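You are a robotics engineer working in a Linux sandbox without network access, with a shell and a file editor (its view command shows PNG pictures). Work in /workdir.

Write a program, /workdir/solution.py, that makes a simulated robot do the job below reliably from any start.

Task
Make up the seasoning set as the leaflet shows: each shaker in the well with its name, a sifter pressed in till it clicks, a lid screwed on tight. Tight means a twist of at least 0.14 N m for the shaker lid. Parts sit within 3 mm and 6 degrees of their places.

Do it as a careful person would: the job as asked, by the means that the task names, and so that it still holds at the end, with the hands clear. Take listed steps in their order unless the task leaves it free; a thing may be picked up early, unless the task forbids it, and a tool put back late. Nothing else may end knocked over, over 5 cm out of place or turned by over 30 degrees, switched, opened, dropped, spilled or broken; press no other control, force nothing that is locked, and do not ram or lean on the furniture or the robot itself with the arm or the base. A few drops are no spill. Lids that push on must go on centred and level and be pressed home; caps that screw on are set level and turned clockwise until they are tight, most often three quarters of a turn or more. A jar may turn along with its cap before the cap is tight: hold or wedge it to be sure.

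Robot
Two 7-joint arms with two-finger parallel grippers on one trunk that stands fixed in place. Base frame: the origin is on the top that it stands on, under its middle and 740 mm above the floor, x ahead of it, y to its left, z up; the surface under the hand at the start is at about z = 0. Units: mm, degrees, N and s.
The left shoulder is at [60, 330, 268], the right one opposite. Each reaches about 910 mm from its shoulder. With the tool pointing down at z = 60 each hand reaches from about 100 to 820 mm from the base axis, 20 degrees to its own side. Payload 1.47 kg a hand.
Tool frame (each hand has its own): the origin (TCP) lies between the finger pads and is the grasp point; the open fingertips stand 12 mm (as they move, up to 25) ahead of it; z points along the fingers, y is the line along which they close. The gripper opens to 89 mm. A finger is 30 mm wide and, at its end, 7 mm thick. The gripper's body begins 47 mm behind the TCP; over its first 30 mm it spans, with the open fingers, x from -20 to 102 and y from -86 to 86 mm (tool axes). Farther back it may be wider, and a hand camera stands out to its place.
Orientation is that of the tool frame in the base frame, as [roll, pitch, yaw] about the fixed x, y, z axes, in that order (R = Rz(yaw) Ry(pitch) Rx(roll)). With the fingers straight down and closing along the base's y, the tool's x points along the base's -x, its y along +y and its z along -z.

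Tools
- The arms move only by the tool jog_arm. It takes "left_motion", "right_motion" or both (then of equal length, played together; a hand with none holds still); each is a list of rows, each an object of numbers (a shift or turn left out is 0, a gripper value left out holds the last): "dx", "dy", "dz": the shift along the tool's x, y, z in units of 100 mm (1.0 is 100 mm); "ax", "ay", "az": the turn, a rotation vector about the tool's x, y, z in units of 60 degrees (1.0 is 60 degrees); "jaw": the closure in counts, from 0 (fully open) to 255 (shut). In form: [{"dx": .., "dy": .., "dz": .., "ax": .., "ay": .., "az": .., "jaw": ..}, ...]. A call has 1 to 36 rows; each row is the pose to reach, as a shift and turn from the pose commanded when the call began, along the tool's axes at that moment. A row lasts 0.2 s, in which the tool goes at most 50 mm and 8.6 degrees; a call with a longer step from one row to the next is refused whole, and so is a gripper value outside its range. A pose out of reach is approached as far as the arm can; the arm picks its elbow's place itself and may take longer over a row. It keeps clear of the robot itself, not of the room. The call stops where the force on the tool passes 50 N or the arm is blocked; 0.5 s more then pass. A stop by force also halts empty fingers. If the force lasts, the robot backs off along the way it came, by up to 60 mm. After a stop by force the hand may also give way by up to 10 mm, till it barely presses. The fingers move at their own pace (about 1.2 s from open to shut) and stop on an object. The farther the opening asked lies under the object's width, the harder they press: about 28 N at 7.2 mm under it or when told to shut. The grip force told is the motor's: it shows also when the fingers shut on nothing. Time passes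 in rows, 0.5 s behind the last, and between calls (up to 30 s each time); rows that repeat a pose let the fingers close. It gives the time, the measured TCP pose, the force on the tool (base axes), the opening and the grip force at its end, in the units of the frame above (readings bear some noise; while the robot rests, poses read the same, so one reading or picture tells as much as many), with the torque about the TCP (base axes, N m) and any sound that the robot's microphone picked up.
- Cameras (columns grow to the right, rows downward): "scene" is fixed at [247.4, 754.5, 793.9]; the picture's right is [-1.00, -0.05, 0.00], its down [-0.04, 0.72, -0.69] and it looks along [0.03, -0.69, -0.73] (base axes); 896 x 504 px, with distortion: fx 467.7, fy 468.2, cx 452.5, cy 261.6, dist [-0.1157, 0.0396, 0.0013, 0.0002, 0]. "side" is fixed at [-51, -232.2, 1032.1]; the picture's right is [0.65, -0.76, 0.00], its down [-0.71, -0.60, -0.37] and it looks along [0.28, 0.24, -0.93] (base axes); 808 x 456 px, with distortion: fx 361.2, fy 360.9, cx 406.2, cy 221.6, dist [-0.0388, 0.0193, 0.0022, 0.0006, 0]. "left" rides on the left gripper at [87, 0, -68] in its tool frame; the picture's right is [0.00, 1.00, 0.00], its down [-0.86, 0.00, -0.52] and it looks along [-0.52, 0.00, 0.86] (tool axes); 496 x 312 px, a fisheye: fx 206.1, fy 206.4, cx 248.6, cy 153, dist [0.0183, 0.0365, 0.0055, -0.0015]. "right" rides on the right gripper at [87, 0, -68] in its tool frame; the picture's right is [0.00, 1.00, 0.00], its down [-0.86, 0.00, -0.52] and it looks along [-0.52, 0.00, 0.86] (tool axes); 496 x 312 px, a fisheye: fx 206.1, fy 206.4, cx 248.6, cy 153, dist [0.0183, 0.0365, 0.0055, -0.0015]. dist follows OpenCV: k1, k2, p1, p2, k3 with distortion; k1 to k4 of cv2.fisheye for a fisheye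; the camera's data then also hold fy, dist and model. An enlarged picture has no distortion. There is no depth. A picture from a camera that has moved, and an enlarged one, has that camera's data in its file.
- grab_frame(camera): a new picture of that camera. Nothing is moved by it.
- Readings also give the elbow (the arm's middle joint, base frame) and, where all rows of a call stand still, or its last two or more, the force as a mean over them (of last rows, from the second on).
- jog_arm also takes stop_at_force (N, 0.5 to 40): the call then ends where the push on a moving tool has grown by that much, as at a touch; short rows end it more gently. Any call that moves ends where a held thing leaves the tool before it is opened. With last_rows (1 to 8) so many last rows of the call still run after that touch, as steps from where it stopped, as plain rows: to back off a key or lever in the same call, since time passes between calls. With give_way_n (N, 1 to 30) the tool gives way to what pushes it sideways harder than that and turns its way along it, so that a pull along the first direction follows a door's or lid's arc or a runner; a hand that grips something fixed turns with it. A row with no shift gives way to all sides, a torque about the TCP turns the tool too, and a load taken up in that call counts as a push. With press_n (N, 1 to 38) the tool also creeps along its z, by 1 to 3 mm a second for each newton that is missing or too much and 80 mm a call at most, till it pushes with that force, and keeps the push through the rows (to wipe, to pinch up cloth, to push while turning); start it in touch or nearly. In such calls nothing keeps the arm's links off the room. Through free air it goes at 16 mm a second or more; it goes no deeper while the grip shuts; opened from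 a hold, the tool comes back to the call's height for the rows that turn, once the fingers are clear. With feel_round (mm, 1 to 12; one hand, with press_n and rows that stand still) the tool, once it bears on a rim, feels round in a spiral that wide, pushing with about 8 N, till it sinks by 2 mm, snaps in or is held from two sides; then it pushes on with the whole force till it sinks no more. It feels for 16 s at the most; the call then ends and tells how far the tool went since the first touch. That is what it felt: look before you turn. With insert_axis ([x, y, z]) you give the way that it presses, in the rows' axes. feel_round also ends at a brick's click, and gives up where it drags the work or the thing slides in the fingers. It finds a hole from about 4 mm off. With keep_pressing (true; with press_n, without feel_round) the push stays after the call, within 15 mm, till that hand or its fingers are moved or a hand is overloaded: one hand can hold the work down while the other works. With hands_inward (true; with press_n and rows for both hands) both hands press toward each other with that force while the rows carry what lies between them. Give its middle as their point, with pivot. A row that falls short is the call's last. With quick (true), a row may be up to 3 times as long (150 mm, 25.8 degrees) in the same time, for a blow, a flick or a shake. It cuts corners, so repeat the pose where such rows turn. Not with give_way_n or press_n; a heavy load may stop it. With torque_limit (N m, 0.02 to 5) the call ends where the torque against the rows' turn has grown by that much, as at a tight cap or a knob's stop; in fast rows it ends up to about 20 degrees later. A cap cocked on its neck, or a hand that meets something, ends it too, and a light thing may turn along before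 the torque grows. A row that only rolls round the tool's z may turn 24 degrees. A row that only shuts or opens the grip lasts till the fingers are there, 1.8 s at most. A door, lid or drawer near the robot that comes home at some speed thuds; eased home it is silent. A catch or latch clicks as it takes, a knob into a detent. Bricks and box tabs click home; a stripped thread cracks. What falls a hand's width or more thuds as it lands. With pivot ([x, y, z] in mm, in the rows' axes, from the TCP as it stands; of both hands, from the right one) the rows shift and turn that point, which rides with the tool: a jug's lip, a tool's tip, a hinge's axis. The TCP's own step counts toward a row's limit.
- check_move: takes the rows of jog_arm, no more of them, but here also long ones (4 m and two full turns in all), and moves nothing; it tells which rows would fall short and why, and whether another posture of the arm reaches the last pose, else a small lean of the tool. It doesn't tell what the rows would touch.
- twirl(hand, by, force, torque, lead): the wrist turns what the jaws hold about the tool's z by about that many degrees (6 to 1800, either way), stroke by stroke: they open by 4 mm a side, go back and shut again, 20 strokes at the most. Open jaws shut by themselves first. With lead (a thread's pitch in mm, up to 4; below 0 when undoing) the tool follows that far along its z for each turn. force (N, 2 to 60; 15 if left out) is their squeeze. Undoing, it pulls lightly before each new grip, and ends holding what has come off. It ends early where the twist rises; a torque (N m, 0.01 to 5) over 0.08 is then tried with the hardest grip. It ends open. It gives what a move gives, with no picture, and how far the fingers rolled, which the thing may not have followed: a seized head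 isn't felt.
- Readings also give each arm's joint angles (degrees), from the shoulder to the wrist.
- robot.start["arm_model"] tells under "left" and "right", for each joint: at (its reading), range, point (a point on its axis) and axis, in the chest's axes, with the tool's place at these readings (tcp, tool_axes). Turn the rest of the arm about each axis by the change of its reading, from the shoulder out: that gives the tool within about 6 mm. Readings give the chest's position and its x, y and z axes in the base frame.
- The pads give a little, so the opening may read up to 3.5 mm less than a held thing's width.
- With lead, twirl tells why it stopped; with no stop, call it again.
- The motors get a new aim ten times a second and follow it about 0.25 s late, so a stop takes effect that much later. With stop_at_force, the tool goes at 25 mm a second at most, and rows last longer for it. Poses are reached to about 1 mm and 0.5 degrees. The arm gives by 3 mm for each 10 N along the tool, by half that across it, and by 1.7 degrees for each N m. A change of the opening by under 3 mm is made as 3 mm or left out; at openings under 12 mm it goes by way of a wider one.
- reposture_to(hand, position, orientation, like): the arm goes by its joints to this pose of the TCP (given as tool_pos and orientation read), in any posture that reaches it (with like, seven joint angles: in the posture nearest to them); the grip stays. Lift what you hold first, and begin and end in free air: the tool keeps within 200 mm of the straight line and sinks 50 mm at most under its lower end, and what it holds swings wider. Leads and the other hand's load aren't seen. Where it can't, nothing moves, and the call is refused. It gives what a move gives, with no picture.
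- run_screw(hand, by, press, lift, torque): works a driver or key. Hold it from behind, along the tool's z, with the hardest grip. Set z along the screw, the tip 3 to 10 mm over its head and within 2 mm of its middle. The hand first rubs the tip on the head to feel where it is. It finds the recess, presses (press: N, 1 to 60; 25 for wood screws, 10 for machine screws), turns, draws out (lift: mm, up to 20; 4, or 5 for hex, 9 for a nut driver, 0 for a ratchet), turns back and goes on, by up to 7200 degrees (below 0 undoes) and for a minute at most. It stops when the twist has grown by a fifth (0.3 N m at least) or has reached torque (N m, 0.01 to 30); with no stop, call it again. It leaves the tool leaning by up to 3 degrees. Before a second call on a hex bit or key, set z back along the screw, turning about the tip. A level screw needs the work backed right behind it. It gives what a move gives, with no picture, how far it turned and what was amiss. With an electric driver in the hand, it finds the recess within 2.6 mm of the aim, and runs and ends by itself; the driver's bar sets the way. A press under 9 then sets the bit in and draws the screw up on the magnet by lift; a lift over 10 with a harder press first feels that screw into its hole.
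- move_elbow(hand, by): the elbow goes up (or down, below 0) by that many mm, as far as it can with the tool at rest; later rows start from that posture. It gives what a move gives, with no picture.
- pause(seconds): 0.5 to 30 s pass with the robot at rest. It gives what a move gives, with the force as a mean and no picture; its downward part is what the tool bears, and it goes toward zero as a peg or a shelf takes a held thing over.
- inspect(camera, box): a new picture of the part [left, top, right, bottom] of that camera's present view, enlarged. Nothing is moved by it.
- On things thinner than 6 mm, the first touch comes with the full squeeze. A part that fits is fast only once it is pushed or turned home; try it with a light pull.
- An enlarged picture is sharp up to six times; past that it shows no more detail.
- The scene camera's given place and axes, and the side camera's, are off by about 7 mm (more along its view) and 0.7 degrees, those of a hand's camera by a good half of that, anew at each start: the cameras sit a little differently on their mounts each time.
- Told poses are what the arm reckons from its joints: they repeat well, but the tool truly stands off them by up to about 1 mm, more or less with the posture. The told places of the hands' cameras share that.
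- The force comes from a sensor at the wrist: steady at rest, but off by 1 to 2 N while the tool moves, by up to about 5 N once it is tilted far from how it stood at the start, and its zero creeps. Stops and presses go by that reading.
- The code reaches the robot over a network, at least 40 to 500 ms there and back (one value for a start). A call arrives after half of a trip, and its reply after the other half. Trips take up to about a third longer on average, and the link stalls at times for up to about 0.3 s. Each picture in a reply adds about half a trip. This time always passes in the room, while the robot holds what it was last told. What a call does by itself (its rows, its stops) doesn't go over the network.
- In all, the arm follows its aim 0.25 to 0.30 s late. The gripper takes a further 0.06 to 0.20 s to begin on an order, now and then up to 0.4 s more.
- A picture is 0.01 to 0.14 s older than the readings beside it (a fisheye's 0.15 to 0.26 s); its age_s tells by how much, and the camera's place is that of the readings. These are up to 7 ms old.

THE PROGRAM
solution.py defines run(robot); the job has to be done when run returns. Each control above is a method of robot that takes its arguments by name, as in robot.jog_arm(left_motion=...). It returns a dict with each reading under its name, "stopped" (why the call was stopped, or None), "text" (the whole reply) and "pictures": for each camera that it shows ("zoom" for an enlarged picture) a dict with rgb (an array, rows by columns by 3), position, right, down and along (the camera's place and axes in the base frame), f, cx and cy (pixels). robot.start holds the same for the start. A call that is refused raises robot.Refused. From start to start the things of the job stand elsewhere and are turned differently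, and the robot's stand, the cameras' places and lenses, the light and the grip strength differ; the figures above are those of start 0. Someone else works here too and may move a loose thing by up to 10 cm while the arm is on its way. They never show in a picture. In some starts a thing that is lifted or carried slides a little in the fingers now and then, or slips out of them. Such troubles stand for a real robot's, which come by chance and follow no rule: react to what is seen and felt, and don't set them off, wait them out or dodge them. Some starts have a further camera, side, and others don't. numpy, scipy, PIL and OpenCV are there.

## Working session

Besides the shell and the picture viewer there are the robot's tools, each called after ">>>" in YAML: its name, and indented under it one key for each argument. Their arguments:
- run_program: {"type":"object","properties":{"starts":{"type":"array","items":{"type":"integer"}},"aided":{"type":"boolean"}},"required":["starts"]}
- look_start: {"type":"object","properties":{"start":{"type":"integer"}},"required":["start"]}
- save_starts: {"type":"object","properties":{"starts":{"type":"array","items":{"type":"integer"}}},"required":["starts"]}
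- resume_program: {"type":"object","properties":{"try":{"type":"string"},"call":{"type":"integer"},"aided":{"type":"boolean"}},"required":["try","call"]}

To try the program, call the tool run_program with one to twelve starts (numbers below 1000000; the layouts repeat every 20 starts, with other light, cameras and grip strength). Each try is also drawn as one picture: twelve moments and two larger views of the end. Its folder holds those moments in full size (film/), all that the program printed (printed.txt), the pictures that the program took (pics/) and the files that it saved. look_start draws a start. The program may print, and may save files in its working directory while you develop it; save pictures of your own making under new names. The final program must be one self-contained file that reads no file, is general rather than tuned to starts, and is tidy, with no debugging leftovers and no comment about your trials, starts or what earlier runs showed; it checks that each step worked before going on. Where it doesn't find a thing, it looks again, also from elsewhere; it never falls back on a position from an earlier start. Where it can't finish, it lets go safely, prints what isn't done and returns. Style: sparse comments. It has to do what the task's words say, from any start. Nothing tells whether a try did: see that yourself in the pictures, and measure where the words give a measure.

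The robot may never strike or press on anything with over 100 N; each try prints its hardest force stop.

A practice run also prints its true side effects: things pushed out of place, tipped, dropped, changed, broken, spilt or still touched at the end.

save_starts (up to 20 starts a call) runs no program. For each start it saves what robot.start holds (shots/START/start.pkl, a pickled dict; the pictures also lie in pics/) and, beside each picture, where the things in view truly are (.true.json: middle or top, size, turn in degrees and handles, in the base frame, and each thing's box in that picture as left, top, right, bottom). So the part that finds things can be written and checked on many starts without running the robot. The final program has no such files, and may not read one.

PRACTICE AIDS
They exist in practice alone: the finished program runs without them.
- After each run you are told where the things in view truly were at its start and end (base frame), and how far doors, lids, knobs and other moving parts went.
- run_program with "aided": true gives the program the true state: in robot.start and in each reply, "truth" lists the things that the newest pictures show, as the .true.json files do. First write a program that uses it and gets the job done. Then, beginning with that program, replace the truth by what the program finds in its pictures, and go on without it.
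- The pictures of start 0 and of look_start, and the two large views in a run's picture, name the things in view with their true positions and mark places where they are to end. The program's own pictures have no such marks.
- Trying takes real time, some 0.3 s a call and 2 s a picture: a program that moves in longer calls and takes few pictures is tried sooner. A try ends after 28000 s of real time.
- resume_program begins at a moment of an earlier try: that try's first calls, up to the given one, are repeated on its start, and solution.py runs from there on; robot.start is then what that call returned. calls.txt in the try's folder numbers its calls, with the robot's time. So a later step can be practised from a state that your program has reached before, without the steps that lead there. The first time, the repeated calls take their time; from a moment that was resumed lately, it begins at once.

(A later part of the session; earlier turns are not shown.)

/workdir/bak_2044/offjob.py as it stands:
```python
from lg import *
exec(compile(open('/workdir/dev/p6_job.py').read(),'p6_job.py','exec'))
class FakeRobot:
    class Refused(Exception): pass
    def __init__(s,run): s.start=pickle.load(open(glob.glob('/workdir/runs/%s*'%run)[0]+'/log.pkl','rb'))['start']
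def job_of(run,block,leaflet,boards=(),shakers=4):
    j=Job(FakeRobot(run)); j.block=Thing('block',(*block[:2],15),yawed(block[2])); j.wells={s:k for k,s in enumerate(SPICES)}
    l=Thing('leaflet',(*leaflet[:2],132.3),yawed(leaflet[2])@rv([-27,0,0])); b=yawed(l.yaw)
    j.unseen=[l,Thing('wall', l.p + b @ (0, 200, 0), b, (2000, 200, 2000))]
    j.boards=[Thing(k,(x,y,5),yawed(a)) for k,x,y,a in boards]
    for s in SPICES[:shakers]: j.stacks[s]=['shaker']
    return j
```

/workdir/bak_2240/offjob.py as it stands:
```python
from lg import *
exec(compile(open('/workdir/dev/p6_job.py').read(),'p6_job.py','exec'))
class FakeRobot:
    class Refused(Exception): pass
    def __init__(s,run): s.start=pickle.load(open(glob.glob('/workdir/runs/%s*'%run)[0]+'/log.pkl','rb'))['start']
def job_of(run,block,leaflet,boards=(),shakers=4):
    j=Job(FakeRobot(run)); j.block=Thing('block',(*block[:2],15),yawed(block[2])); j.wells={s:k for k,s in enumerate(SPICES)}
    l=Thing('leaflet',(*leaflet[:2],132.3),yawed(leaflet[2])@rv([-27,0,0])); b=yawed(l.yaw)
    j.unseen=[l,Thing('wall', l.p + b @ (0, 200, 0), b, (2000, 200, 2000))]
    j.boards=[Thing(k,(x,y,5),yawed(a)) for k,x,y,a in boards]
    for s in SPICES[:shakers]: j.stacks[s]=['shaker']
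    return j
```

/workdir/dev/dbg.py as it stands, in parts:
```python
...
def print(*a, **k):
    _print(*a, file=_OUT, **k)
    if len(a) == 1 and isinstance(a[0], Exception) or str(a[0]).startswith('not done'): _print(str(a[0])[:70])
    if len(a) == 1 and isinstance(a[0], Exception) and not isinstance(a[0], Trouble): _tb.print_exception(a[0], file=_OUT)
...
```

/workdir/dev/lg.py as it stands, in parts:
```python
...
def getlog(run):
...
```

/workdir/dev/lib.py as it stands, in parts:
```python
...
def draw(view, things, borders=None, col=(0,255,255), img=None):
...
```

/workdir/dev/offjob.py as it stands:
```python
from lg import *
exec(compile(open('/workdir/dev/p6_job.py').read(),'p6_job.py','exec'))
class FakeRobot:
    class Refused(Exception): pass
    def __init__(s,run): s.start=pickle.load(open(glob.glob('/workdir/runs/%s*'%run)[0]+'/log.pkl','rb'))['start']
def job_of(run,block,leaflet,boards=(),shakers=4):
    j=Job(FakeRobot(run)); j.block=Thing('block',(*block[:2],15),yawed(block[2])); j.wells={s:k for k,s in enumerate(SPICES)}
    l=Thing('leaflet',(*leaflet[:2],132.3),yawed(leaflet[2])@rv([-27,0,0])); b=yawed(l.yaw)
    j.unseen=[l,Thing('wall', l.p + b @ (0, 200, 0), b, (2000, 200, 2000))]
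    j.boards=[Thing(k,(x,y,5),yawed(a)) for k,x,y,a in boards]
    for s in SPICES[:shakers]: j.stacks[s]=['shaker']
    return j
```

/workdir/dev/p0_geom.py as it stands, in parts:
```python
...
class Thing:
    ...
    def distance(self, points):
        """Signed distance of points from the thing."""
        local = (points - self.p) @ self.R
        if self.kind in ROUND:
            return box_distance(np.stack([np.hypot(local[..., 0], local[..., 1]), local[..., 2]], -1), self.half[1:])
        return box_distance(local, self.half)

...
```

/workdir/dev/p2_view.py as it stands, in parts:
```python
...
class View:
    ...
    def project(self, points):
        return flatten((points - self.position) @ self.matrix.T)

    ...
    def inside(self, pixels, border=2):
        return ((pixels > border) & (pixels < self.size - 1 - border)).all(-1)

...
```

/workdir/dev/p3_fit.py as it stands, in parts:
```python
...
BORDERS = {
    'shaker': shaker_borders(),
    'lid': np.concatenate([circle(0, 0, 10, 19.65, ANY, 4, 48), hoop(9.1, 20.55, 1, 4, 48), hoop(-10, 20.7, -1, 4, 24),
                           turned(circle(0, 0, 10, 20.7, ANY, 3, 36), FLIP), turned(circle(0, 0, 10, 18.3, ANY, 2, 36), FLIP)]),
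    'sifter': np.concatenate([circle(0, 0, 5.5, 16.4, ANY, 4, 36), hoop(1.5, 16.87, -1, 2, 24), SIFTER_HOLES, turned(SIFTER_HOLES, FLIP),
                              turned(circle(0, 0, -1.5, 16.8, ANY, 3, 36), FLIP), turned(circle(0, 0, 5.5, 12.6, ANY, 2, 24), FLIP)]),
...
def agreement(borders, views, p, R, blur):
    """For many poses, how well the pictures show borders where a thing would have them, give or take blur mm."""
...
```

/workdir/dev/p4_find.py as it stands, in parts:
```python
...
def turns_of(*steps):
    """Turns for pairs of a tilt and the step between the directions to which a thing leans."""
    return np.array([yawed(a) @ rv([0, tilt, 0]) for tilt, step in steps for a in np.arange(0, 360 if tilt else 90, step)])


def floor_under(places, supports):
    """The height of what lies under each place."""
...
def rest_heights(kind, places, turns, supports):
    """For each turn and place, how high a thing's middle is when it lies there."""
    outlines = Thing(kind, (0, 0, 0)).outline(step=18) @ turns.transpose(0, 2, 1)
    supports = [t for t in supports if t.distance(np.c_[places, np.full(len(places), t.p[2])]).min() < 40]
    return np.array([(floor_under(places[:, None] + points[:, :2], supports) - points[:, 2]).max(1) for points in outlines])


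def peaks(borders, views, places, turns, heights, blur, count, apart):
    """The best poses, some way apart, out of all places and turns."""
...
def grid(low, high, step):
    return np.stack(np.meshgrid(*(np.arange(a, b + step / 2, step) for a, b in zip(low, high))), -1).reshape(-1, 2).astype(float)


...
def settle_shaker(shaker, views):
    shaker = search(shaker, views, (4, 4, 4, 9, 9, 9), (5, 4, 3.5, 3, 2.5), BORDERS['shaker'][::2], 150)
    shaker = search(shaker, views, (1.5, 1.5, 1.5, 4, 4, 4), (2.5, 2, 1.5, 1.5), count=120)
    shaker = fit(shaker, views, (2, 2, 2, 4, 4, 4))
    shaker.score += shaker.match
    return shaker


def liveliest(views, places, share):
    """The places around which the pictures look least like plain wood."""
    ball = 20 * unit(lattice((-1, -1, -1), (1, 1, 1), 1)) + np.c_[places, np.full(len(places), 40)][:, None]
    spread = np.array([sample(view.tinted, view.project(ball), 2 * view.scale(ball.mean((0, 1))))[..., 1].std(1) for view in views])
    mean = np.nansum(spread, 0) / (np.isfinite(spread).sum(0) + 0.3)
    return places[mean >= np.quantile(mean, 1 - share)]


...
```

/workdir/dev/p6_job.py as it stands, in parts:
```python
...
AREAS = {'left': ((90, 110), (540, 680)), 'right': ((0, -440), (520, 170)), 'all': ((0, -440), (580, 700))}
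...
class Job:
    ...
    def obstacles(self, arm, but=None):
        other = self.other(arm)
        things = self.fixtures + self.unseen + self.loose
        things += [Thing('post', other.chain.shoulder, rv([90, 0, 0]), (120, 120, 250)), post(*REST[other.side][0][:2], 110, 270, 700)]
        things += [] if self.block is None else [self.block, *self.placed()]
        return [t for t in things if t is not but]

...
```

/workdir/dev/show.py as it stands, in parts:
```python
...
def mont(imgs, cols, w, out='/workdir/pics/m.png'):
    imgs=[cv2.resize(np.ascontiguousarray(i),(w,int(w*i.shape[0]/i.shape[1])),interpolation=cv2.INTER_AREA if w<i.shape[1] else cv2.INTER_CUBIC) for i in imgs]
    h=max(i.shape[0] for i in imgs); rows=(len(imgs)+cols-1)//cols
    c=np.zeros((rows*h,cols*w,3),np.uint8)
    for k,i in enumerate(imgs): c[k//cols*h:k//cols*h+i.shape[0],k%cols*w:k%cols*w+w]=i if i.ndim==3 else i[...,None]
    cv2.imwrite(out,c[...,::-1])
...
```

>>> run_program:
  starts: [332,333,334,335,336,337,338,339,340,341,342,343]

```text
start 332: the program ran to its end; ended at 1186 s after 700 calls; force stops 0; side effects: none; picture: runs/036_start332/film.png
truly, at the start (base frame, mm): seasoning block middle [319.0, 53.0, 15.0], turned -88.0 degrees; garlic shaker middle [383.0, 406.0, 46.0], turned 80.0 degrees; paprika shaker middle [472.0, 244.0, 29.0], turned 89.0 degrees; basil shaker middle [364.0, 330.0, 46.0], turned 82.0 degrees; pepper shaker middle [279.0, 252.0, 46.0], turned 123.0 degrees; sifter middle [253.0, -193.0, 16.0], turned 90.0 degrees; sifter middle [253.0, -265.0, 16.0], turned 90.0 degrees; sifter middle [346.0, -149.0, 12.0], turned -168.0 degrees; sifter middle [326.0, -362.0, 16.0], turned 1.0 degrees; shaker lid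 middle [188.0, -308.0, 10.0], turned -109.0 degrees; shaker lid middle [414.0, -334.0, 20.0], turned 45.0 degrees; shaker lid middle [419.0, -237.0, 20.0], turned 54.0 degrees; shaker lid middle [334.0, -295.0, 20.0], turned -152.0 degrees; seasoning set leaflet middle [582.0, 44.0, 133.0], turned -95.0 degrees; lid board middle [325.0, -265.0, 5.0], turned -90.0 degrees
truly, at the end (base frame, mm): seasoning block middle [319.0, 53.0, 15.0], turned -88.0 degrees; garlic shaker middle [326.0, 166.0, 46.0], turned 1.0 degrees; paprika shaker middle [329.0, 91.0, 46.0], turned -86.0 degrees; basil shaker middle [332.0, 17.0, 46.0], turned 3.0 degrees; pepper shaker middle [336.0, -59.0, 46.0], turned -177.0 degrees; sifter middle [326.0, 166.0, 81.0], turned 61.0 degrees; sifter middle [332.0, 17.0, 81.0], turned 94.0 degrees; sifter middle [336.0, -59.0, 81.0], turned -27.0 degrees; sifter middle [329.0, 91.0, 81.0], turned -116.0 degrees; shaker lid middle [336.0, -59.0, 80.0], turned -113.0 degrees; shaker lid middle [329.0, 91.0, 80.0], turned 19.0 degrees; shaker lid middle [326.0, 166.0, 80.0], turned -80.0 degrees; shaker lid middle [332.0, 17.0, 80.0], turned -55.0 degrees; lid board middle [325.0, -265.0, 5.0], turned -90.0 degrees; shaker board middle [320.0, 330.0, 5.0], turned -90.0 degrees; basil plant middle [625.0, -561.0, 125.0], turned -90.0 degrees
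the paprika has been moved
the sifter did not go in

start 333: the program ran to its end; ended at 1432 s after 833 calls; force stops 0; side effects: none; picture: runs/036_start333/film.png
truly, at the start (base frame, mm): seasoning block middle [259.0, 155.0, 15.0], turned -93.0 degrees; garlic shaker middle [417.0, 511.0, 21.0], turned 93.0 degrees; paprika shaker middle [203.0, 575.0, 21.0], turned 0.0 degrees; basil shaker middle [299.0, 354.0, 46.0], turned 113.0 degrees; pepper shaker middle [259.0, 464.0, 46.0], turned -101.0 degrees; sifter middle [80.0, 10.0, 6.0], turned -82.0 degrees; sifter middle [203.0, -165.0, 16.0], turned 90.0 degrees; sifter middle [292.0, -78.0, 16.0], turned -77.0 degrees; sifter middle [285.0, -142.0, 16.0], turned -134.0 degrees; shaker lid middle [169.0, -241.0, 20.0], turned -156.0 degrees; shaker lid middle [271.0, -254.0, 20.0], turned 161.0 degrees; shaker lid middle [378.0, -80.0, 20.0], turned 80.0 degrees; shaker lid middle [362.0, -214.0, 20.0], turned 100.0 degrees; seasoning set leaflet middle [513.0, 227.0, 133.0], turned -83.0 degrees; lid board middle [275.0, -165.0, 5.0], turned -90.0 degrees; shaker board middle [270.0, 430.0, 5.0], turned -90.0 degrees
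truly, at the end (base frame, mm): seasoning block middle [259.0, 155.0, 15.0], turned -93.0 degrees; garlic shaker middle [278.0, 266.0, 46.0], turned 87.0 degrees; paprika shaker middle [273.0, 192.0, 46.0], turned 86.0 degrees; basil shaker middle [269.0, 116.0, 46.0], turned -93.0 degrees; pepper shaker middle [264.0, 42.0, 46.0], turned 176.0 degrees; sifter middle [264.0, 42.0, 81.0], turned 147.0 degrees; sifter middle [269.0, 116.0, 81.0], turned 117.0 degrees; sifter middle [278.0, 266.0, 81.0], turned 57.0 degrees; sifter middle [273.0, 192.0, 81.0], turned -19.0 degrees; shaker lid middle [269.0, 116.0, 80.0], turned -109.0 degrees; shaker lid middle [273.0, 192.0, 80.0], turned 34.0 degrees; shaker lid middle [278.0, 266.0, 80.0], turned 171.0 degrees; shaker lid middle [264.0, 42.0, 80.0], turned -93.0 degrees; basil plant middle [575.0, -461.0, 125.0], turned -90.0 degrees; shaker board middle [270.0, 430.0, 5.0], turned -90.0 degrees; lid board middle [275.0, -165.0, 5.0], turned -90.0 degrees
the garlic has slipped out of the fingers
the garlic has slipped out of the fingers
the lid has slipped out of the fingers
the lid has slipped out of the fingers

start 334: the program ran to its end; ended at 1004 s after 587 calls; force stops 0; side effects: none; picture: runs/036_start334/film.png
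truly, at the start (base frame, mm): seasoning block middle [312.0, 105.0, 15.0], turned -84.0 degrees; garlic shaker middle [388.0, 464.0, 46.0], turned -91.0 degrees; paprika shaker middle [281.0, 423.0, 46.0], turned 113.0 degrees; basil shaker middle [424.0, 389.0, 43.0], turned -44.0 degrees; pepper shaker middle [268.0, 358.0, 46.0], turned -92.0 degrees; sifter middle [253.0, -143.0, 16.0], turned 90.0 degrees; sifter middle [253.0, -215.0, 16.0], turned 90.0 degrees; sifter middle [367.0, -212.0, 16.0], turned -143.0 degrees; sifter middle [289.0, -288.0, 16.0], turned -93.0 degrees; shaker lid middle [228.0, -294.0, 20.0], turned 30.0 degrees; shaker lid middle [434.0, -209.0, 20.0], turned -61.0 degrees; shaker lid middle [313.0, -119.0, 20.0], turned 96.0 degrees; shaker lid middle [420.0, -330.0, 17.0], turned -146.0 degrees; seasoning set leaflet middle [564.0, 96.0, 133.0], turned -89.0 degrees; lid board middle [325.0, -215.0, 5.0], turned -90.0 degrees; basil plant middle [625.0, -511.0, 125.0], turned -90.0 degrees
truly, at the end (base frame, mm): seasoning block middle [312.0, 105.0, 15.0], turned -84.0 degrees; garlic shaker middle [312.0, 218.0, 46.0], turned 96.0 degrees; paprika shaker middle [320.0, 143.0, 46.0], turned 7.0 degrees; basil shaker middle [328.0, 69.0, 46.0], turned -85.0 degrees; pepper shaker middle [336.0, -6.0, 46.0], turned 6.0 degrees; sifter middle [312.0, 218.0, 81.0], turned -114.0 degrees; sifter middle [336.0, -6.0, 81.0], turned -54.0 degrees; sifter middle [320.0, 143.0, 81.0], turned -173.0 degrees; sifter middle [328.0, 69.0, 81.0], turned 125.0 degrees; shaker lid middle [328.0, 69.0, 80.0], turned -120.0 degrees; shaker lid middle [320.0, 143.0, 80.0], turned -122.0 degrees; shaker lid middle [312.0, 218.0, 80.0],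 turned -56.0 degrees; shaker lid middle [336.0, -6.0, 80.0], turned -170.0 degrees; lid board middle [325.0, -215.0, 5.0], turned -90.0 degrees; shaker board middle [313.0, 405.0, 5.0], turned -88.0 degrees; basil plant middle [625.0, -511.0, 125.0], turned -90.0 degrees

start 335: the program ran to its end; ended at 1700 s after 891 calls; force stops 0; side effects: none; picture: runs/036_start335/film.png
truly, at the start (base frame, mm): seasoning block middle [305.0, 90.0, 15.0], turned -90.0 degrees; garlic shaker middle [429.0, 268.0, 21.0], turned -55.0 degrees; paprika shaker middle [254.0, 418.0, 46.0], turned -115.0 degrees; basil shaker middle [317.0, 333.0, 46.0], turned 79.0 degrees; pepper shaker middle [249.0, 528.0, 21.0], turned 97.0 degrees; sifter middle [253.0, -143.0, 16.0], turned 90.0 degrees; sifter middle [265.0, -249.0, 16.0], turned 94.0 degrees; sifter middle [306.0, -171.0, 16.0], turned 180.0 degrees; sifter middle [428.0, -302.0, 16.0], turned -18.0 degrees; shaker lid middle [199.0, -311.0, 15.0], turned 53.0 degrees; shaker lid middle [325.0, -319.0, 20.0], turned 147.0 degrees; shaker lid middle [403.0, -96.0, 17.0], turned 24.0 degrees; shaker lid middle [444.0, -191.0, 17.0], turned 67.0 degrees; lid board middle [325.0, -215.0, 5.0], turned -90.0 degrees; seasoning set leaflet middle [582.0, 120.0, 133.0], turned -91.0 degrees; shaker board middle [305.0, 394.0, 5.0], turned -81.0 degrees
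truly, at the end (base frame, mm): seasoning block middle [305.0, 90.0, 15.0], turned -90.0 degrees; garlic shaker middle [317.0, 202.0, 46.0], turned 90.0 degrees; paprika shaker middle [317.0, 127.0, 46.0], turned 0.0 degrees; basil shaker middle [317.0, 52.0, 46.0], turned -90.0 degrees; pepper shaker middle [317.0, -23.0, 46.0], turned -180.0 degrees; sifter middle [317.0, 202.0, 81.0], turned 120.0 degrees; sifter middle [317.0, -23.0, 81.0], turned -16.0 degrees; sifter middle [317.0, 127.0, 81.0], turned -45.0 degrees; sifter middle [317.0, 52.0, 81.0], turned 165.0 degrees; shaker lid middle [317.0, -23.0, 80.0], turned -6.0 degrees; shaker lid middle [317.0, 127.0, 80.0], turned 106.0 degrees; shaker lid middle [317.0, 202.0, 80.0], turned 112.0 degrees; shaker lid middle [317.0, 52.0, 80.0], turned 64.0 degrees; lid board middle [325.0, -215.0, 5.0], turned -90.0 degrees; shaker board middle [305.0, 394.0, 5.0], turned -81.0 degrees; basil plant middle [625.0, -511.0, 125.0], turned -90.0 degrees
the shaker is not where it was thought to be
the shaker is not where it was thought to be
the shaker is not where it was thought to be
the shaker is not where it was thought to be
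the basil did not go in
the pepper has been moved
the shaker is not where it was thought to be
the pepper has slipped out of the fingers
the lid does not sit well in the fingers

start 336: the program ran to its end; ended at 951 s after 580 calls; force stops 0; side effects: none; picture: runs/036_start336/film.png
truly, at the start (base frame, mm): seasoning block middle [314.0, 195.0, 15.0], turned -88.0 degrees; garlic shaker middle [410.0, 399.0, 46.0], turned -35.0 degrees; paprika shaker middle [254.0, 547.0, 46.0], turned -57.0 degrees; basil shaker middle [339.0, 449.0, 46.0], turned -114.0 degrees; pepper shaker middle [274.0, 434.0, 46.0], turned -94.0 degrees; sifter middle [253.0, -43.0, 16.0], turned 90.0 degrees; sifter middle [253.0, -115.0, 16.0], turned 90.0 degrees; sifter middle [391.0, -172.0, 16.0], turned -173.0 degrees; sifter middle [325.0, -115.0, 16.0], turned 90.0 degrees; shaker lid middle [205.0, -194.0, 17.0], turned -177.0 degrees; shaker lid middle [281.0, -171.0, 20.0], turned 14.0 degrees; shaker lid middle [390.0, -16.0, 20.0], turned 24.0 degrees; shaker lid middle [322.0, -31.0, 20.0], turned 87.0 degrees; seasoning set leaflet middle [574.0, 272.0, 133.0], turned -90.0 degrees; shaker board middle [320.0, 480.0, 5.0], turned -90.0 degrees; lid board middle [325.0, -115.0, 5.0], turned -90.0 degrees
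truly, at the end (base frame, mm): seasoning block middle [314.0, 195.0, 15.0], turned -88.0 degrees; garlic shaker middle [322.0, 307.0, 46.0], turned -178.0 degrees; paprika shaker middle [324.0, 233.0, 46.0], turned 92.0 degrees; basil shaker middle [327.0, 158.0, 46.0], turned 93.0 degrees; pepper shaker middle [330.0, 83.0, 46.0], turned -176.0 degrees; sifter middle [327.0, 158.0, 81.0], turned -133.0 degrees; sifter middle [324.0, 233.0, 81.0], turned 167.0 degrees; sifter middle [330.0, 83.0, 81.0], turned -71.0 degrees; sifter middle [322.0, 307.0, 81.0], turned 47.0 degrees; shaker lid middle [330.0, 83.0, 80.0], turned -51.0 degrees; shaker lid middle [327.0, 158.0, 80.0], turned -172.0 degrees; shaker lid middle [322.0, 307.0, 80.0], turned -152.0 degrees; shaker lid middle [324.0, 233.0, 80.0], turned -104.0 degrees; shaker board middle [320.0, 480.0, 5.0], turned -90.0 degrees; basil plant middle [625.0, -411.0, 125.0], turned -90.0 degrees; lid board middle [325.0, -115.0, 5.0], turned -90.0 degrees

start 337: the program ran to its end; ended at 1421 s after 702 calls; force stops 0; side effects: none; picture: runs/036_start337/film.png
truly, at the start (base frame, mm): seasoning block middle [255.0, 190.0, 15.0], turned -90.0 degrees; garlic shaker middle [394.0, 486.0, 37.0], turned 79.0 degrees; paprika shaker middle [218.0, 475.0, 46.0], turned 71.0 degrees; basil shaker middle [345.0, 337.0, 21.0], turned -175.0 degrees; pepper shaker middle [221.0, 400.0, 46.0], turned -18.0 degrees; sifter middle [203.0, -43.0, 16.0], turned 90.0 degrees; sifter middle [112.0, -189.0, 6.0], turned 166.0 degrees; sifter middle [282.0, -8.0, 16.0], turned -50.0 degrees; sifter middle [254.0, -140.0, 16.0], turned -74.0 degrees; shaker lid middle [187.0, -177.0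, 20.0], turned 147.0 degrees; shaker lid middle [311.0, -197.0, 20.0], turned 88.0 degrees; shaker lid middle [373.0, -44.0, 20.0], turned -35.0 degrees; shaker lid middle [376.0, -143.0, 20.0], turned 106.0 degrees; seasoning set leaflet middle [511.0, 276.0, 133.0], turned -89.0 degrees; lid board middle [275.0, -115.0, 5.0], turned -90.0 degrees; shaker board middle [258.0, 479.0, 5.0], turned -83.0 degrees
truly, at the end (base frame, mm): seasoning block middle [255.0, 190.0, 15.0], turned -90.0 degrees; garlic shaker middle [267.0, 303.0, 46.0], turned -91.0 degrees; paprika shaker middle [267.0, 227.0, 46.0], turned -179.0 degrees; basil shaker middle [267.0, 152.0, 46.0], turned 179.0 degrees; pepper shaker middle [267.0, 77.0, 46.0], turned -91.0 degrees; sifter middle [267.0, 152.0, 81.0], turned -46.0 degrees; sifter middle [267.0, 77.0, 81.0], turned 134.0 degrees; sifter middle [267.0, 227.0, 81.0], turned -164.0 degrees; sifter middle [267.0, 303.0, 81.0], turned 119.0 degrees; shaker lid middle [267.0, 152.0, 80.0], turned 17.0 degrees; shaker lid middle [267.0, 77.0, 80.0], turned -31.0 degrees; shaker lid middle [267.0, 303.0, 80.0], turned -122.0 degrees; shaker lid middle [267.0, 227.0, 80.0], turned -6.0 degrees; basil plant middle [575.0, -411.0, 125.0], turned -90.0 degrees; shaker board middle [258.0, 479.0, 5.0], turned -83.0 degrees; lid board middle [275.0, -115.0, 5.0], turned -90.0 degrees
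the basil has been moved
the shaker is not where it was thought to be

start 338: the program ran to its end; ended at 1143 s after 658 calls; force stops 0; side effects: none; picture: runs/036_start338/film.png
truly, at the start (base frame, mm): seasoning block middle [305.0, 90.0, 15.0], turned -90.0 degrees; garlic shaker middle [349.0, 449.0, 46.0], turned 74.0 degrees; paprika shaker middle [255.0, 461.0, 46.0], turned -89.0 degrees; basil shaker middle [375.0, 304.0, 46.0], turned 30.0 degrees; pepper shaker middle [287.0, 300.0, 46.0], turned 123.0 degrees; sifter middle [253.0, -143.0, 16.0], turned 90.0 degrees; sifter middle [179.0, -295.0, 6.0], turned -90.0 degrees; sifter middle [332.0, -114.0, 16.0], turned -177.0 degrees; sifter middle [342.0, -210.0, 16.0], turned 165.0 degrees; shaker lid middle [253.0, -287.0, 20.0], turned 90.0 degrees; shaker lid middle [357.0, -303.0, 20.0], turned -9.0 degrees; shaker lid middle [395.0, -109.0, 20.0], turned -23.0 degrees; shaker lid middle [397.0, -215.0, 20.0], turned 90.0 degrees; basil plant middle [625.0, -511.0, 125.0], turned -90.0 degrees; seasoning set leaflet middle [575.0, 171.0, 133.0], turned -78.0 degrees; lid board middle [325.0, -215.0, 5.0], turned -90.0 degrees
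truly, at the end (base frame, mm): seasoning block middle [305.0, 90.0, 15.0], turned -90.0 degrees; garlic shaker middle [317.0, 203.0, 46.0], turned -179.0 degrees; paprika shaker middle [317.0, 128.0, 46.0], turned 91.0 degrees; basil shaker middle [317.0, 52.0, 46.0], turned -1.0 degrees; pepper shaker middle [317.0, -22.0, 46.0], turned 1.0 degrees; sifter middle [317.0, 128.0, 81.0], turned -119.0 degrees; sifter middle [317.0, -22.0, 81.0], turned 30.0 degrees; sifter middle [317.0, 203.0, 81.0], turned 136.0 degrees; sifter middle [317.0, 52.0, 81.0], turned -1.0 degrees; shaker lid middle [317.0, -22.0, 80.0], turned -74.0 degrees; shaker lid middle [317.0, 52.0, 80.0], turned 17.0 degrees; shaker lid middle [317.0, 203.0, 80.0], turned 55.0 degrees; shaker lid middle [317.0, 128.0, 80.0], turned 122.0 degrees; lid board middle [325.0, -215.0, 5.0], turned -90.0 degrees; shaker board middle [320.0, 380.0, 5.0], turned -90.0 degrees; basil plant middle [625.0, -511.0, 125.0], turned -90.0 degrees
the sifter did not go in
the lid has been moved
the lid is not where it was thought to be
the lid has slipped out of the fingers

start 339: the program ran to its end; ended at 1218 s after 754 calls; force stops 0; side effects: none; picture: runs/036_start339/film.png
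truly, at the start (base frame, mm): seasoning block middle [202.0, 204.0, 15.0], turned -101.0 degrees; garlic shaker middle [357.0, 506.0, 21.0], turned 162.0 degrees; paprika shaker middle [227.0, 555.0, 46.0], turned -102.0 degrees; basil shaker middle [262.0, 456.0, 46.0], turned -88.0 degrees; pepper shaker middle [167.0, 501.0, 46.0], turned 94.0 degrees; sifter middle [153.0, -43.0, 16.0], turned 90.0 degrees; sifter middle [153.0, -115.0, 16.0], turned 90.0 degrees; sifter middle [266.0, 1.0, 12.0], turned -147.0 degrees; sifter middle [242.0, -89.0, 16.0], turned 59.0 degrees; shaker lid middle [75.0, -215.0, 10.0], turned -138.0 degrees; shaker lid middle [185.0, -194.0, 20.0], turned 103.0 degrees; shaker lid middle [314.0, -107.0, 20.0], turned -155.0 degrees; shaker lid middle [333.0, -190.0, 20.0], turned -1.0 degrees; seasoning set leaflet middle [482.0, 213.0, 133.0], turned -89.0 degrees; lid board middle [225.0, -115.0, 5.0], turned -90.0 degrees; shaker board middle [220.0, 480.0, 5.0], turned -90.0 degrees
truly, at the end (base frame, mm): seasoning block middle [202.0, 204.0, 15.0], turned -101.0 degrees; garlic shaker middle [236.0, 312.0, 46.0], turned -102.0 degrees; paprika shaker middle [221.0, 238.0, 46.0], turned 168.0 degrees; basil shaker middle [207.0, 165.0, 46.0], turned -12.0 degrees; pepper shaker middle [193.0, 91.0, 46.0], turned -101.0 degrees; sifter middle [207.0, 165.0, 81.0], turned -11.0 degrees; sifter middle [221.0, 238.0, 81.0], turned 33.0 degrees; sifter middle [193.0, 91.0, 81.0], turned 169.0 degrees; sifter middle [236.0, 312.0, 81.0], turned 123.0 degrees; shaker lid middle [193.0, 91.0, 80.0], turned -160.0 degrees; shaker lid middle [207.0, 165.0, 80.0], turned -3.0 degrees; shaker lid middle [221.0, 238.0, 80.0],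 turned 75.0 degrees; shaker lid middle [236.0, 312.0, 80.0], turned -171.0 degrees; basil plant middle [525.0, -411.0, 125.0], turned -90.0 degrees; shaker board middle [220.0, 480.0, 5.0], turned -90.0 degrees; lid board middle [225.0, -115.0, 5.0], turned -90.0 degrees
the pepper did not go in

start 340: the program ran to its end; ended at 1411 s after 852 calls; force stops 0; side effects: none; picture: runs/036_start340/film.png
truly, at the start (base frame, mm): seasoning block middle [307.0, 78.0, 15.0], turned -95.0 degrees; garlic shaker middle [321.0, 443.0, 46.0], turned -81.0 degrees; paprika shaker middle [258.0, 425.0, 46.0], turned 78.0 degrees; basil shaker middle [448.0, 426.0, 21.0], turned 38.0 degrees; pepper shaker middle [262.0, 288.0, 46.0], turned 1.0 degrees; sifter middle [253.0, -143.0, 16.0], turned 90.0 degrees; sifter middle [126.0, -240.0, 6.0], turned 17.0 degrees; sifter middle [353.0, -119.0, 16.0], turned 59.0 degrees; sifter middle [313.0, -207.0, 16.0], turned 110.0 degrees; shaker lid middle [220.0, -321.0, 16.0], turned -10.0 degrees; shaker lid middle [298.0, -274.0, 20.0], turned 166.0 degrees; shaker lid middle [428.0, -275.0, 20.0], turned 159.0 degrees; shaker lid middle [424.0, -142.0, 20.0], turned -61.0 degrees; seasoning set leaflet middle [562.0, 198.0, 133.0], turned -90.0 degrees; lid board middle [325.0, -215.0, 5.0], turned -90.0 degrees; shaker board middle [310.0, 374.0, 5.0], turned -87.0 degrees
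truly, at the end (base frame, mm): seasoning block middle [307.0, 78.0, 15.0], turned -95.0 degrees; garlic shaker middle [330.0, 188.0, 46.0], turned -95.0 degrees; paprika shaker middle [323.0, 114.0, 46.0], turned 84.0 degrees; basil shaker middle [316.0, 39.0, 46.0], turned 175.0 degrees; pepper shaker middle [309.0, -36.0, 46.0], turned -4.0 degrees; sifter middle [323.0, 114.0, 81.0], turned 115.0 degrees; sifter middle [309.0, -36.0, 81.0], turned 25.0 degrees; sifter middle [330.0, 188.0, 81.0], turned 101.0 degrees; sifter middle [316.0, 39.0, 81.0], turned -171.0 degrees; shaker lid middle [309.0, -36.0, 80.0], turned -146.0 degrees; shaker lid middle [316.0, 39.0, 80.0], turned 163.0 degrees; shaker lid middle [330.0, 188.0, 80.0], turned 68.0 degrees; shaker lid middle [323.0, 114.0, 80.0], turned -128.0 degrees; lid board middle [325.0, -215.0, 5.0], turned -90.0 degrees; shaker board middle [310.0, 374.0, 5.0], turned -87.0 degrees; basil plant middle [625.0, -511.0, 125.0], turned -90.0 degrees
the pepper has slipped out of the fingers
the basil has been moved
the shaker is not where it was thought to be
the sifter did not go in
the sifter did not go in
the sifter has slipped out of the fingers

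start 341: the program ran to its end; ended at 1552 s after 953 calls; force stops 0; side effects: none; picture: runs/036_start341/film.png
truly, at the start (base frame, mm): seasoning block middle [261.0, 155.0, 15.0], turned -97.0 degrees; garlic shaker middle [341.0, 502.0, 46.0], turned -113.0 degrees; paprika shaker middle [276.0, 481.0, 46.0], turned 95.0 degrees; basil shaker middle [397.0, 396.0, 21.0], turned -76.0 degrees; pepper shaker middle [277.0, 359.0, 46.0], turned 16.0 degrees; sifter middle [203.0, -93.0, 16.0], turned 90.0 degrees; sifter middle [42.0, -217.0, 6.0], turned -22.0 degrees; sifter middle [299.0, -104.0, 16.0], turned 85.0 degrees; sifter middle [275.0, -165.0, 16.0], turned 90.0 degrees; shaker lid middle [207.0, -261.0, 20.0], turned -29.0 degrees; shaker lid middle [304.0, -264.0, 20.0], turned -179.0 degrees; shaker lid middle [377.0, -55.0, 16.0], turned 34.0 degrees; shaker lid middle [372.0, -192.0, 20.0], turned 44.0 degrees; seasoning set leaflet middle [527.0, 160.0, 133.0], turned -90.0 degrees; lid board middle [275.0, -165.0, 5.0], turned -90.0 degrees; basil plant middle [575.0, -461.0, 125.0], turned -90.0 degrees
truly, at the end (base frame, mm): seasoning block middle [261.0, 155.0, 15.0], turned -97.0 degrees; garlic shaker middle [287.0, 265.0, 46.0], turned 83.0 degrees; paprika shaker middle [277.0, 190.0, 46.0], turned -98.0 degrees; basil shaker middle [268.0, 116.0, 46.0], turned -6.0 degrees; pepper shaker middle [259.0, 41.0, 46.0], turned -7.0 degrees; sifter middle [277.0, 190.0, 81.0], turned 127.0 degrees; sifter middle [259.0, 41.0, 81.0], turned 144.0 degrees; sifter middle [287.0, 265.0, 81.0], turned 39.0 degrees; sifter middle [268.0, 116.0, 81.0], turned -126.0 degrees; shaker lid middle [259.0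, 41.0, 80.0], turned 146.0 degrees; shaker lid middle [268.0, 116.0, 80.0], turned -178.0 degrees; shaker lid middle [287.0, 265.0, 80.0], turned -24.0 degrees; shaker lid middle [277.0, 190.0, 80.0], turned -158.0 degrees; basil plant middle [575.0, -461.0, 125.0], turned -90.0 degrees; shaker board middle [256.0, 433.0, 5.0], turned -87.0 degrees; lid board middle [275.0, -165.0, 5.0], turned -90.0 degrees
the sifter has slipped out of the fingers
the sifter did not go in
the sifter has slipped out of the fingers
the sifter is not where it was thought to be
the lid is not where it was thought to be
the lid is not where it was thought to be
the lid is not where it was thought to be
the lid has slipped out of the fingers

start 342: the program ran to its end; ended at 1027 s after 587 calls; force stops 0; side effects: none; picture: runs/036_start342/film.png
truly, at the start (base frame, mm): seasoning block middle [309.0, 91.0, 15.0], turned -92.0 degrees; garlic shaker middle [374.0, 415.0, 46.0], turned -160.0 degrees; paprika shaker middle [312.0, 413.0, 46.0], turned 12.0 degrees; basil shaker middle [394.0, 328.0, 46.0], turned 31.0 degrees; pepper shaker middle [296.0, 346.0, 46.0], turned -156.0 degrees; sifter middle [180.0, -50.0, 6.0], turned -84.0 degrees; sifter middle [253.0, -215.0, 16.0], turned 90.0 degrees; sifter middle [389.0, -200.0, 16.0], turned -33.0 degrees; sifter middle [317.0, -252.0, 16.0], turned 105.0 degrees; shaker lid middle [238.0, -273.0, 20.0], turned 154.0 degrees; shaker lid middle [321.0, -318.0, 20.0], turned -105.0 degrees; shaker lid middle [398.0, -108.0, 20.0], turned -128.0 degrees; shaker lid middle [406.0, -299.0, 20.0], turned 167.0 degrees; seasoning set leaflet middle [581.0, 173.0, 133.0], turned -79.0 degrees;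 lid board middle [325.0, -215.0, 5.0], turned -90.0 degrees; basil plant middle [625.0, -511.0, 125.0], turned -90.0 degrees
truly, at the end (base frame, mm): seasoning block middle [310.0, 91.0, 15.0], turned -92.0 degrees; garlic shaker middle [326.0, 203.0, 46.0], turned 179.0 degrees; paprika shaker middle [323.0, 128.0, 46.0], turned 87.0 degrees; basil shaker middle [320.0, 53.0, 46.0], turned -93.0 degrees; pepper shaker middle [317.0, -22.0, 46.0], turned -3.0 degrees; sifter middle [326.0, 203.0, 81.0], turned 44.0 degrees; sifter middle [317.0, -22.0, 81.0], turned -3.0 degrees; sifter middle [323.0, 128.0, 81.0], turned -62.0 degrees; sifter middle [320.0, 53.0, 81.0], turned -32.0 degrees; shaker lid middle [317.0, -22.0, 80.0], turned -38.0 degrees; shaker lid middle [323.0, 128.0, 80.0], turned 132.0 degrees; shaker lid middle [326.0, 203.0, 80.0], turned 19.0 degrees; shaker lid middle [320.0, 53.0, 80.0], turned -85.0 degrees; lid board middle [325.0, -215.0, 5.0], turned -90.0 degrees; shaker board middle [303.0, 376.0, 5.0], turned -82.0 degrees; basil plant middle [625.0, -511.0, 125.0], turned -90.0 degrees
the fingers did not get round the sifter
the sifter is not where it was thought to be

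start 343: the program ran to its end; ended at 1151 s after 605 calls; force stops 0; side effects: none; picture: runs/036_start343/film.png
truly, at the start (base frame, mm): seasoning block middle [300.0, 103.0, 15.0], turned -84.0 degrees; garlic shaker middle [366.0, 472.0, 46.0], turned -106.0 degrees; paprika shaker middle [274.0, 426.0, 46.0], turned -98.0 degrees; basil shaker middle [347.0, 311.0, 46.0], turned 79.0 degrees; pepper shaker middle [255.0, 356.0, 46.0], turned 1.0 degrees; sifter middle [255.0, -143.0, 16.0], turned 90.0 degrees; sifter middle [254.0, -215.0, 16.0], turned 90.0 degrees; sifter middle [345.0, -126.0, 16.0], turned 1.0 degrees; sifter middle [366.0, -231.0, 16.0], turned -3.0 degrees; shaker lid middle [193.0, -274.0, 10.0], turned -157.0 degrees; shaker lid middle [326.0, -287.0, 20.0], turned 90.0 degrees; shaker lid middle [401.0, -169.0, 20.0], turned -166.0 degrees; shaker lid middle [408.0, -309.0, 20.0], turned 178.0 degrees; lid board middle [326.0, -215.0, 5.0], turned -90.0 degrees; seasoning set leaflet middle [568.0, 84.0, 133.0], turned -87.0 degrees; basil plant middle [625.0, -511.0, 125.0], turned -90.0 degrees
truly, at the end (base frame, mm): seasoning block middle [300.0, 103.0, 15.0], turned -84.0 degrees; garlic shaker middle [301.0, 216.0, 46.0], turned 7.0 degrees; paprika shaker middle [308.0, 141.0, 46.0], turned -175.0 degrees; basil shaker middle [316.0, 67.0, 46.0], turned 6.0 degrees; pepper shaker middle [323.0, -8.0, 46.0], turned 6.0 degrees; sifter middle [308.0, 141.0, 81.0], turned -69.0 degrees; sifter middle [323.0, -8.0, 81.0], turned -69.0 degrees; sifter middle [301.0, 216.0, 81.0], turned 22.0 degrees; sifter middle [316.0, 67.0, 81.0], turned 82.0 degrees; shaker lid middle [323.0, -8.0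, 80.0], turned 34.0 degrees; shaker lid middle [308.0, 141.0, 80.0], turned 73.0 degrees; shaker lid middle [301.0, 216.0, 80.0], turned 114.0 degrees; shaker lid middle [316.0, 67.0, 80.0], turned 71.0 degrees; lid board middle [326.0, -215.0, 5.0], turned -90.0 degrees; shaker board middle [320.0, 380.0, 5.0], turned -90.0 degrees; basil plant middle [625.0, -511.0, 125.0], turned -90.0 degrees
```

```bash
cd /workdir/runs; head -62 036_start335/dbg.txt | cut -c1-190; echo ...; grep -n -B3 -A6 "lid is not where\|sifter is not where" 036_start341/dbg.txt | cut -c1-170
```

```text
#109 t156 cpu32.3 survey: {'garlic': 0, 'paprika': 1, 'basil': 2, 'pepper': 3} [-4.9 -2.6 -3.1  0.2  0.3 -0. ] [  3.2   4.2 -12.8  -0.   -0.3   0. ]
  block [303.4  90.3  15. ] tilt 0.0 yaw -90.1 s0.00 m0.96
  stand [645.1 117.2  86.9] tilt 27.0 yaw -90.6 s0.00 m0.00
  shaker board [304.7 392.8   5. ] tilt 0.0 yaw 8.7 s2.63 m0.62
  lid board [ 323.1 -214.7    5. ] tilt 0.0 yaw -0.0 s2.09 m0.58
  shaker [253.5 416.8  46.2] tilt 0.4 yaw 65.7 s1.63 m0.56
  shaker [317.2 331.1  46.5] tilt 0.2 yaw -10.6 s1.38 m0.55
  shaker [429.1 266.4  21.6] tilt 90.1 yaw 128.7 s0.97 m0.63
  sifter [ 251.3 -142.6   15.9] tilt 1.4 yaw 29.8 s1.08 m0.74
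  sifter [ 304.3 -170.7   16. ] tilt 1.0 yaw 59.4 s1.08 m0.72
  sifter [ 263.1 -248.6   16. ] tilt 1.1 yaw 34.6 s1.06 m0.72
  sifter [ 426.2 -302.    16.1] tilt 2.5 yaw 41.7 s1.04 m0.63
  lid [ 323.1 -318.7   20.4] tilt 0.7 yaw 6.4 s0.99 m0.75
  lid [401.1 -96.3  16.2] tilt 21.5 yaw 75.8 s0.70 m0.54
  lid [ 441.7 -191.5   16.8] tilt 21.2 yaw -10.1 s0.68 m0.51
  lid [ 196.6 -310.8   14.7] tilt 14.4 yaw 1.0 s0.67 m0.51
  doubts 
#163 t255 cpu9.8 seek: shaker swept True
  seat [315.6 202.8  47.8] tilt 0.0 yaw -90.1 s0.00 m0.00
  seat [315.4 127.8  47.8] tilt 0.0 yaw -90.1 s0.00 m0.00
  seat [315.3  52.8  47.8] tilt 0.0 yaw -90.1 s0.00 m0.00
  seat [315.2 -22.2  47.8] tilt 0.0 yaw -90.1 s0.00 m0.00
the shaker is not where it was thought to be
the shaker is not where it was thought to be
the shaker is not where it was thought to be
the shaker is not where it was thought to be
#202 t325 cpu0.7 examine: left basil [317.2 331.5  45.9] tilt 0.0 yaw 79.0 s0.00 m0.90
#209 t338 cpu0.0 take: left p [317.4 331.6  67.4] head -11 slant 0 w 42.2 seen m0.91 load [ 0.1  0.  21.5] lean [0. 0.]
#215 t347 cpu0.3 gauge_load: load [ 0.   0.8 20.8] lean [-0.3  0. ]
#216 t347 cpu0.0 gauge_seat: basil [317.3  51.8  46. ] head -0
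   felt down to [317.3  51.6  51.7] short of goal [ 0.  -0.2  8.7] F [-0.4, 0.2, 0.1] 
   felt down to [317.3  51.6  51.7] short of goal [-0.1  0.   8.7] F [-0.8, 0.3, 0.8] 
the basil did not go in
#227 t371 cpu0.2 gauge_load: load [-0.8 -1.  26.7] lean [-0.2 -0.2]
#228 t371 cpu0.1 gauge_seat: basil [317.1  51.5  46. ] head 180
   felt down to [316.9  51.7  46. ] short of goal [-0.3  0.2  3. ] F [-0.6, 0.3, 0.4] 
#234 t384 cpu0.0 done: basil shaker
#243 t398 cpu0.6 examine: left paprika [254.  416.8  46.3] tilt 0.0 yaw 65.2 s0.00 m0.90
#252 t413 cpu0.0 take: left p [253.5 417.2  68.1] head 65 slant 0 w 42.2 seen m0.90 load [-0.2  0.  21.8] lean [0. 0.]
#258 t424 cpu0.3 gauge_load: load [ 0.5 -1.  21.6] lean [-0.1 -0. ]
#259 t424 cpu0.0 gauge_seat: paprika [317.  126.4  46. ] head -180
   felt down to [316.7 126.1  46.6] short of goal [-0.3 -0.4  3.6] F [-0.4, -0.1, 0.6] 
#265 t437 cpu0.0 done: paprika shaker
#273 t450 cpu1.3 examine: left garlic [429.1 266.8  21.8] tilt 90.0 yaw -131.8 s0.98 m0.79
#280 t465 cpu0.0 take: left p [429.5 267.6  33.4] head -54 slant 0 w 42.2 seen m0.64 load [ 0.5  0.  11.7] lean [ 0. 90.]
#288 t481 cpu0.4 put_down: garlic [350.  390.2  31. ] tilt 90.0 yaw 60.0 s0.00 m0.00 slant 0
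#294 t490 cpu1.1 examine: left garlic [351.1 390.2  31.6] tilt 89.9 yaw -70.6 s0.96 m0.75
#302 t505 cpu0.0 take: left p [348.7 386.6  42.8] head -120 slant 20 w 42.2 seen m0.69 load [-0. -0. 12.] lean [ 0. 70.]
#313 t526 cpu1.1 put_down: garlic [365.4 374.7  46. ] tilt 0.0 yaw -120.0 s0.00 m0.00 slant 67
#323 t541 cpu0.9 examine: left garlic [366.8 374.9  45.9] tilt 0.0 yaw 60.0 s0.00 m0.80
#330 t556 cpu0.0 take: left p [366.6 374.9  67.7] head 150 slant 0 w 42.2 seen m0.86 load [-0.4  0.  21.8] lean [0. 0.]
#337 t569 cpu0.3 gauge_load: load [ 0.2 -1.  26.6] lean [-0.   0.2]
#338 t569 cpu0.1 gauge_seat: garlic [317.3 201.3  46. ] head -180
   felt down to [317.8 201.1  46.2] short of goal [ 0.5 -0.1  3.2] F [-0.7, -0.7, 0.6] 
#342 t580 cpu0.0 done: garlic shaker
#392 t645 cpu10.2 seek: shaker swept True
  shaker [249.2 526.9  21.2] tilt 90.5 yaw -85.4 s1.02 m0.68
  seat [317.  -23.7  47.8] tilt 0.0 yaw -90.1 s0.00 m0.00
#403 t671 cpu0.9 examine: left pepper [249.4 527.3  21.2] tilt 90.0 yaw 23.2 s1.16 m0.95
the pepper has been moved
the shaker is not where it was thought to be
#422 t702 cpu1.6 seek: shaker swept False
...
106-   !! insert/glide/call/rest pause the sifter has slipped out of the fingers
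107-   !! insert/glide jog_arm the sifter has slipped out of the fingers
108-the sifter has slipped out of the fingers
109:the sifter is not where it was thought to be
110-#632 t931 cpu5.3 seek: sifter swept False
111-  lid [332.6 206.8  26.9] tilt 85.6 yaw -108.8 s0.69 m0.67
112-  lid [420.7  19.2  17.2] tilt 75.1 yaw -21.3 s0.67 m0.70
113-  lid [127.2  12.3  25.2] tilt 83.9 yaw -78.8 s0.55 m0.53
114:the lid is not where it was thought to be
115:the lid is not where it was thought to be
116:the lid is not where it was thought to be
117-#712 t1026 cpu30.7 seek: sifter swept True
118-  sifter [ 44.6 113.    7.4] tilt 2.9 yaw -85.1 s0.55 m0.38
119-  lid [559.2 586.5  22.7] tilt 50.4 yaw 14.0 s0.48 m0.46
120-  seat [257.2  42.1  82.5] tilt 0.0 yaw -97.1 s0.00 m0.00
121-#728 t1075 cpu2.1 examine: left sifter [ 43.4 112.9   5.9] tilt 0.0 yaw 34.7 s0.00 m0.92
122-#736 t1087 cpu0.0 take: left p [ 43.7 112.5  30. ] head 64 slant 0 w 33.5 seen m0.89 load [ 0.2 -0.  23.8] lean [0. 0.]
```

```bash
cd /workdir/dev && cat > t_335.py <<'E'
from offjob import *
L=getlog('036_start335')
V=[e['view']() for e in L[:60] if e['picture'] is not None and e['side']=='left' and 'sweep' in e['where']]
print(len(V))
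j=job_of('036_start335',(303.4,90.3,-90.1),(582,120,-90.6),[('shaker board',304.7,392.8,8.7),('lid board',323.1,-214.7,0)],0)
sup=j.boards+[j.block]
places=grid(*AREAS['left'],8)
spots = np.c_[places, floor_under(places, sup) + 10]
places = places[np.min([t.distance(spots) for t in j.obstacles(j.left)], 0) > 6]
P=liveliest(V,places,min(500/len(places),1))
tgt=np.array([249,527])
print(len(places),len(P),'near',np.sort(np.linalg.norm(P-tgt,axis=1))[:8])
turns = turns_of((0, 18), (25, 60), (50, 40), (72, 30), (90, 20), (180, 30))
broad = BORDERS['shaker'][BORDERS['shaker']['room'] > 2][::2]
st=peaks(broad,V,P,turns,rest_heights('shaker',P,turns,sup),5,24,16)
for p,R in st:
    t=Thing('shaker',p,R); a=agreement(broad,V,p[None],R[None],5)[0]; s=settle_shaker(t,V)
    print(p,round(t.tilt),'a%.2f'%a,'->',s.p,round(s.tilt),'s%.2f'%s.score)
T=Thing('shaker',(249.4,527.3,21.2))
mont([draw(v,[]) for v in V if v.inside(v.project(T.p),-20)],4,400)
E
python3 t_335.py
```

```text
12
3901 500 near [ 9.06  9.9  11.4  12.73 15.03 16.55 16.55 17.03]
[258. 414.  46.] 0 a0.59 -> [253.46 416.77  46.23] 0 s1.63
[314. 334.  46.] 0 a0.43 -> [317.2  331.13  46.5 ] 0 s1.38
[434. 270.  21.] 90 a0.24 -> [429.13 266.38  21.57] 90 s0.97
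[242.  414.   51.5] 25 a0.25 -> [253.46 416.77  46.23] 0 s1.62
[250.  430.   51.5] 25 a0.17 -> [252.55 420.94  47.26] 11 s0.44
[258. 518.  36.] 0 a0.17 -> [253.93 517.95  30.84] 4 s0.27
[330.  334.   51.5] 25 a0.12 -> [317.2  331.13  46.5 ] 0 s1.14
[314.   310.    49.23] 50 a0.10 -> [323.34 321.4   59.17] 39 s0.14
[314.   358.    49.23] 50 a0.08 -> [319.33 344.59  49.56] 23 s0.26
[250.   550.    39.23] 50 a-0.01 -> [245.63 561.01  47.38] 68 s0.07
[234.   430.    49.23] 50 a-0.01 -> [246.33 430.75  51.07] 45 s0.14
[426.  254.   31.1] 72 a0.01 -> [429.13 266.38  21.55] 90 s0.97
[450.   254.    39.23] 50 a0.01 -> [452.7  268.72  35.96] 65 s0.01
[234. 526.  21.] 90 a0.03 -> [249.01 526.93  20.88] 91 s0.96
[330.   350.    49.23] 50 a-0.01 -> [321.89 345.3   48.91] 26 s0.24
[450.  278.   31.1] 72 a-0.01 -> [446.37 275.36  43.67] 75 s0.04
[258.   398.    49.23] 50 a-0.03 -> [253.69 404.4   53.11] 47 s0.01
[266.  502.   41.5] 25 a-0.01 -> [256.16 508.69  34.71] 23 s0.02
[274.  414.   51.5] 25 a-0.03 -> [253.69 416.74  46.2 ] 0 s1.08
[114.  270.   41.5] 25 a-0.03 -> [121.1  276.26  56.26] 42 s0.09
[330.  318.   51.5] 25 a-0.03 -> [317.2  331.13  46.5 ] 0 s1.09
[234.  566.   31.1] 72 a-0.04 -> [236.73 569.82  30.28] 61 s0.06
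[474. 206.  21.] 90 a-0.05 -> [477.38 208.89  21.1 ] 82 s0.03
[ 98.  254.   41.5] 25 a-0.05 -> [ 96.33 258.16  37.25] 38 s-0.02
```

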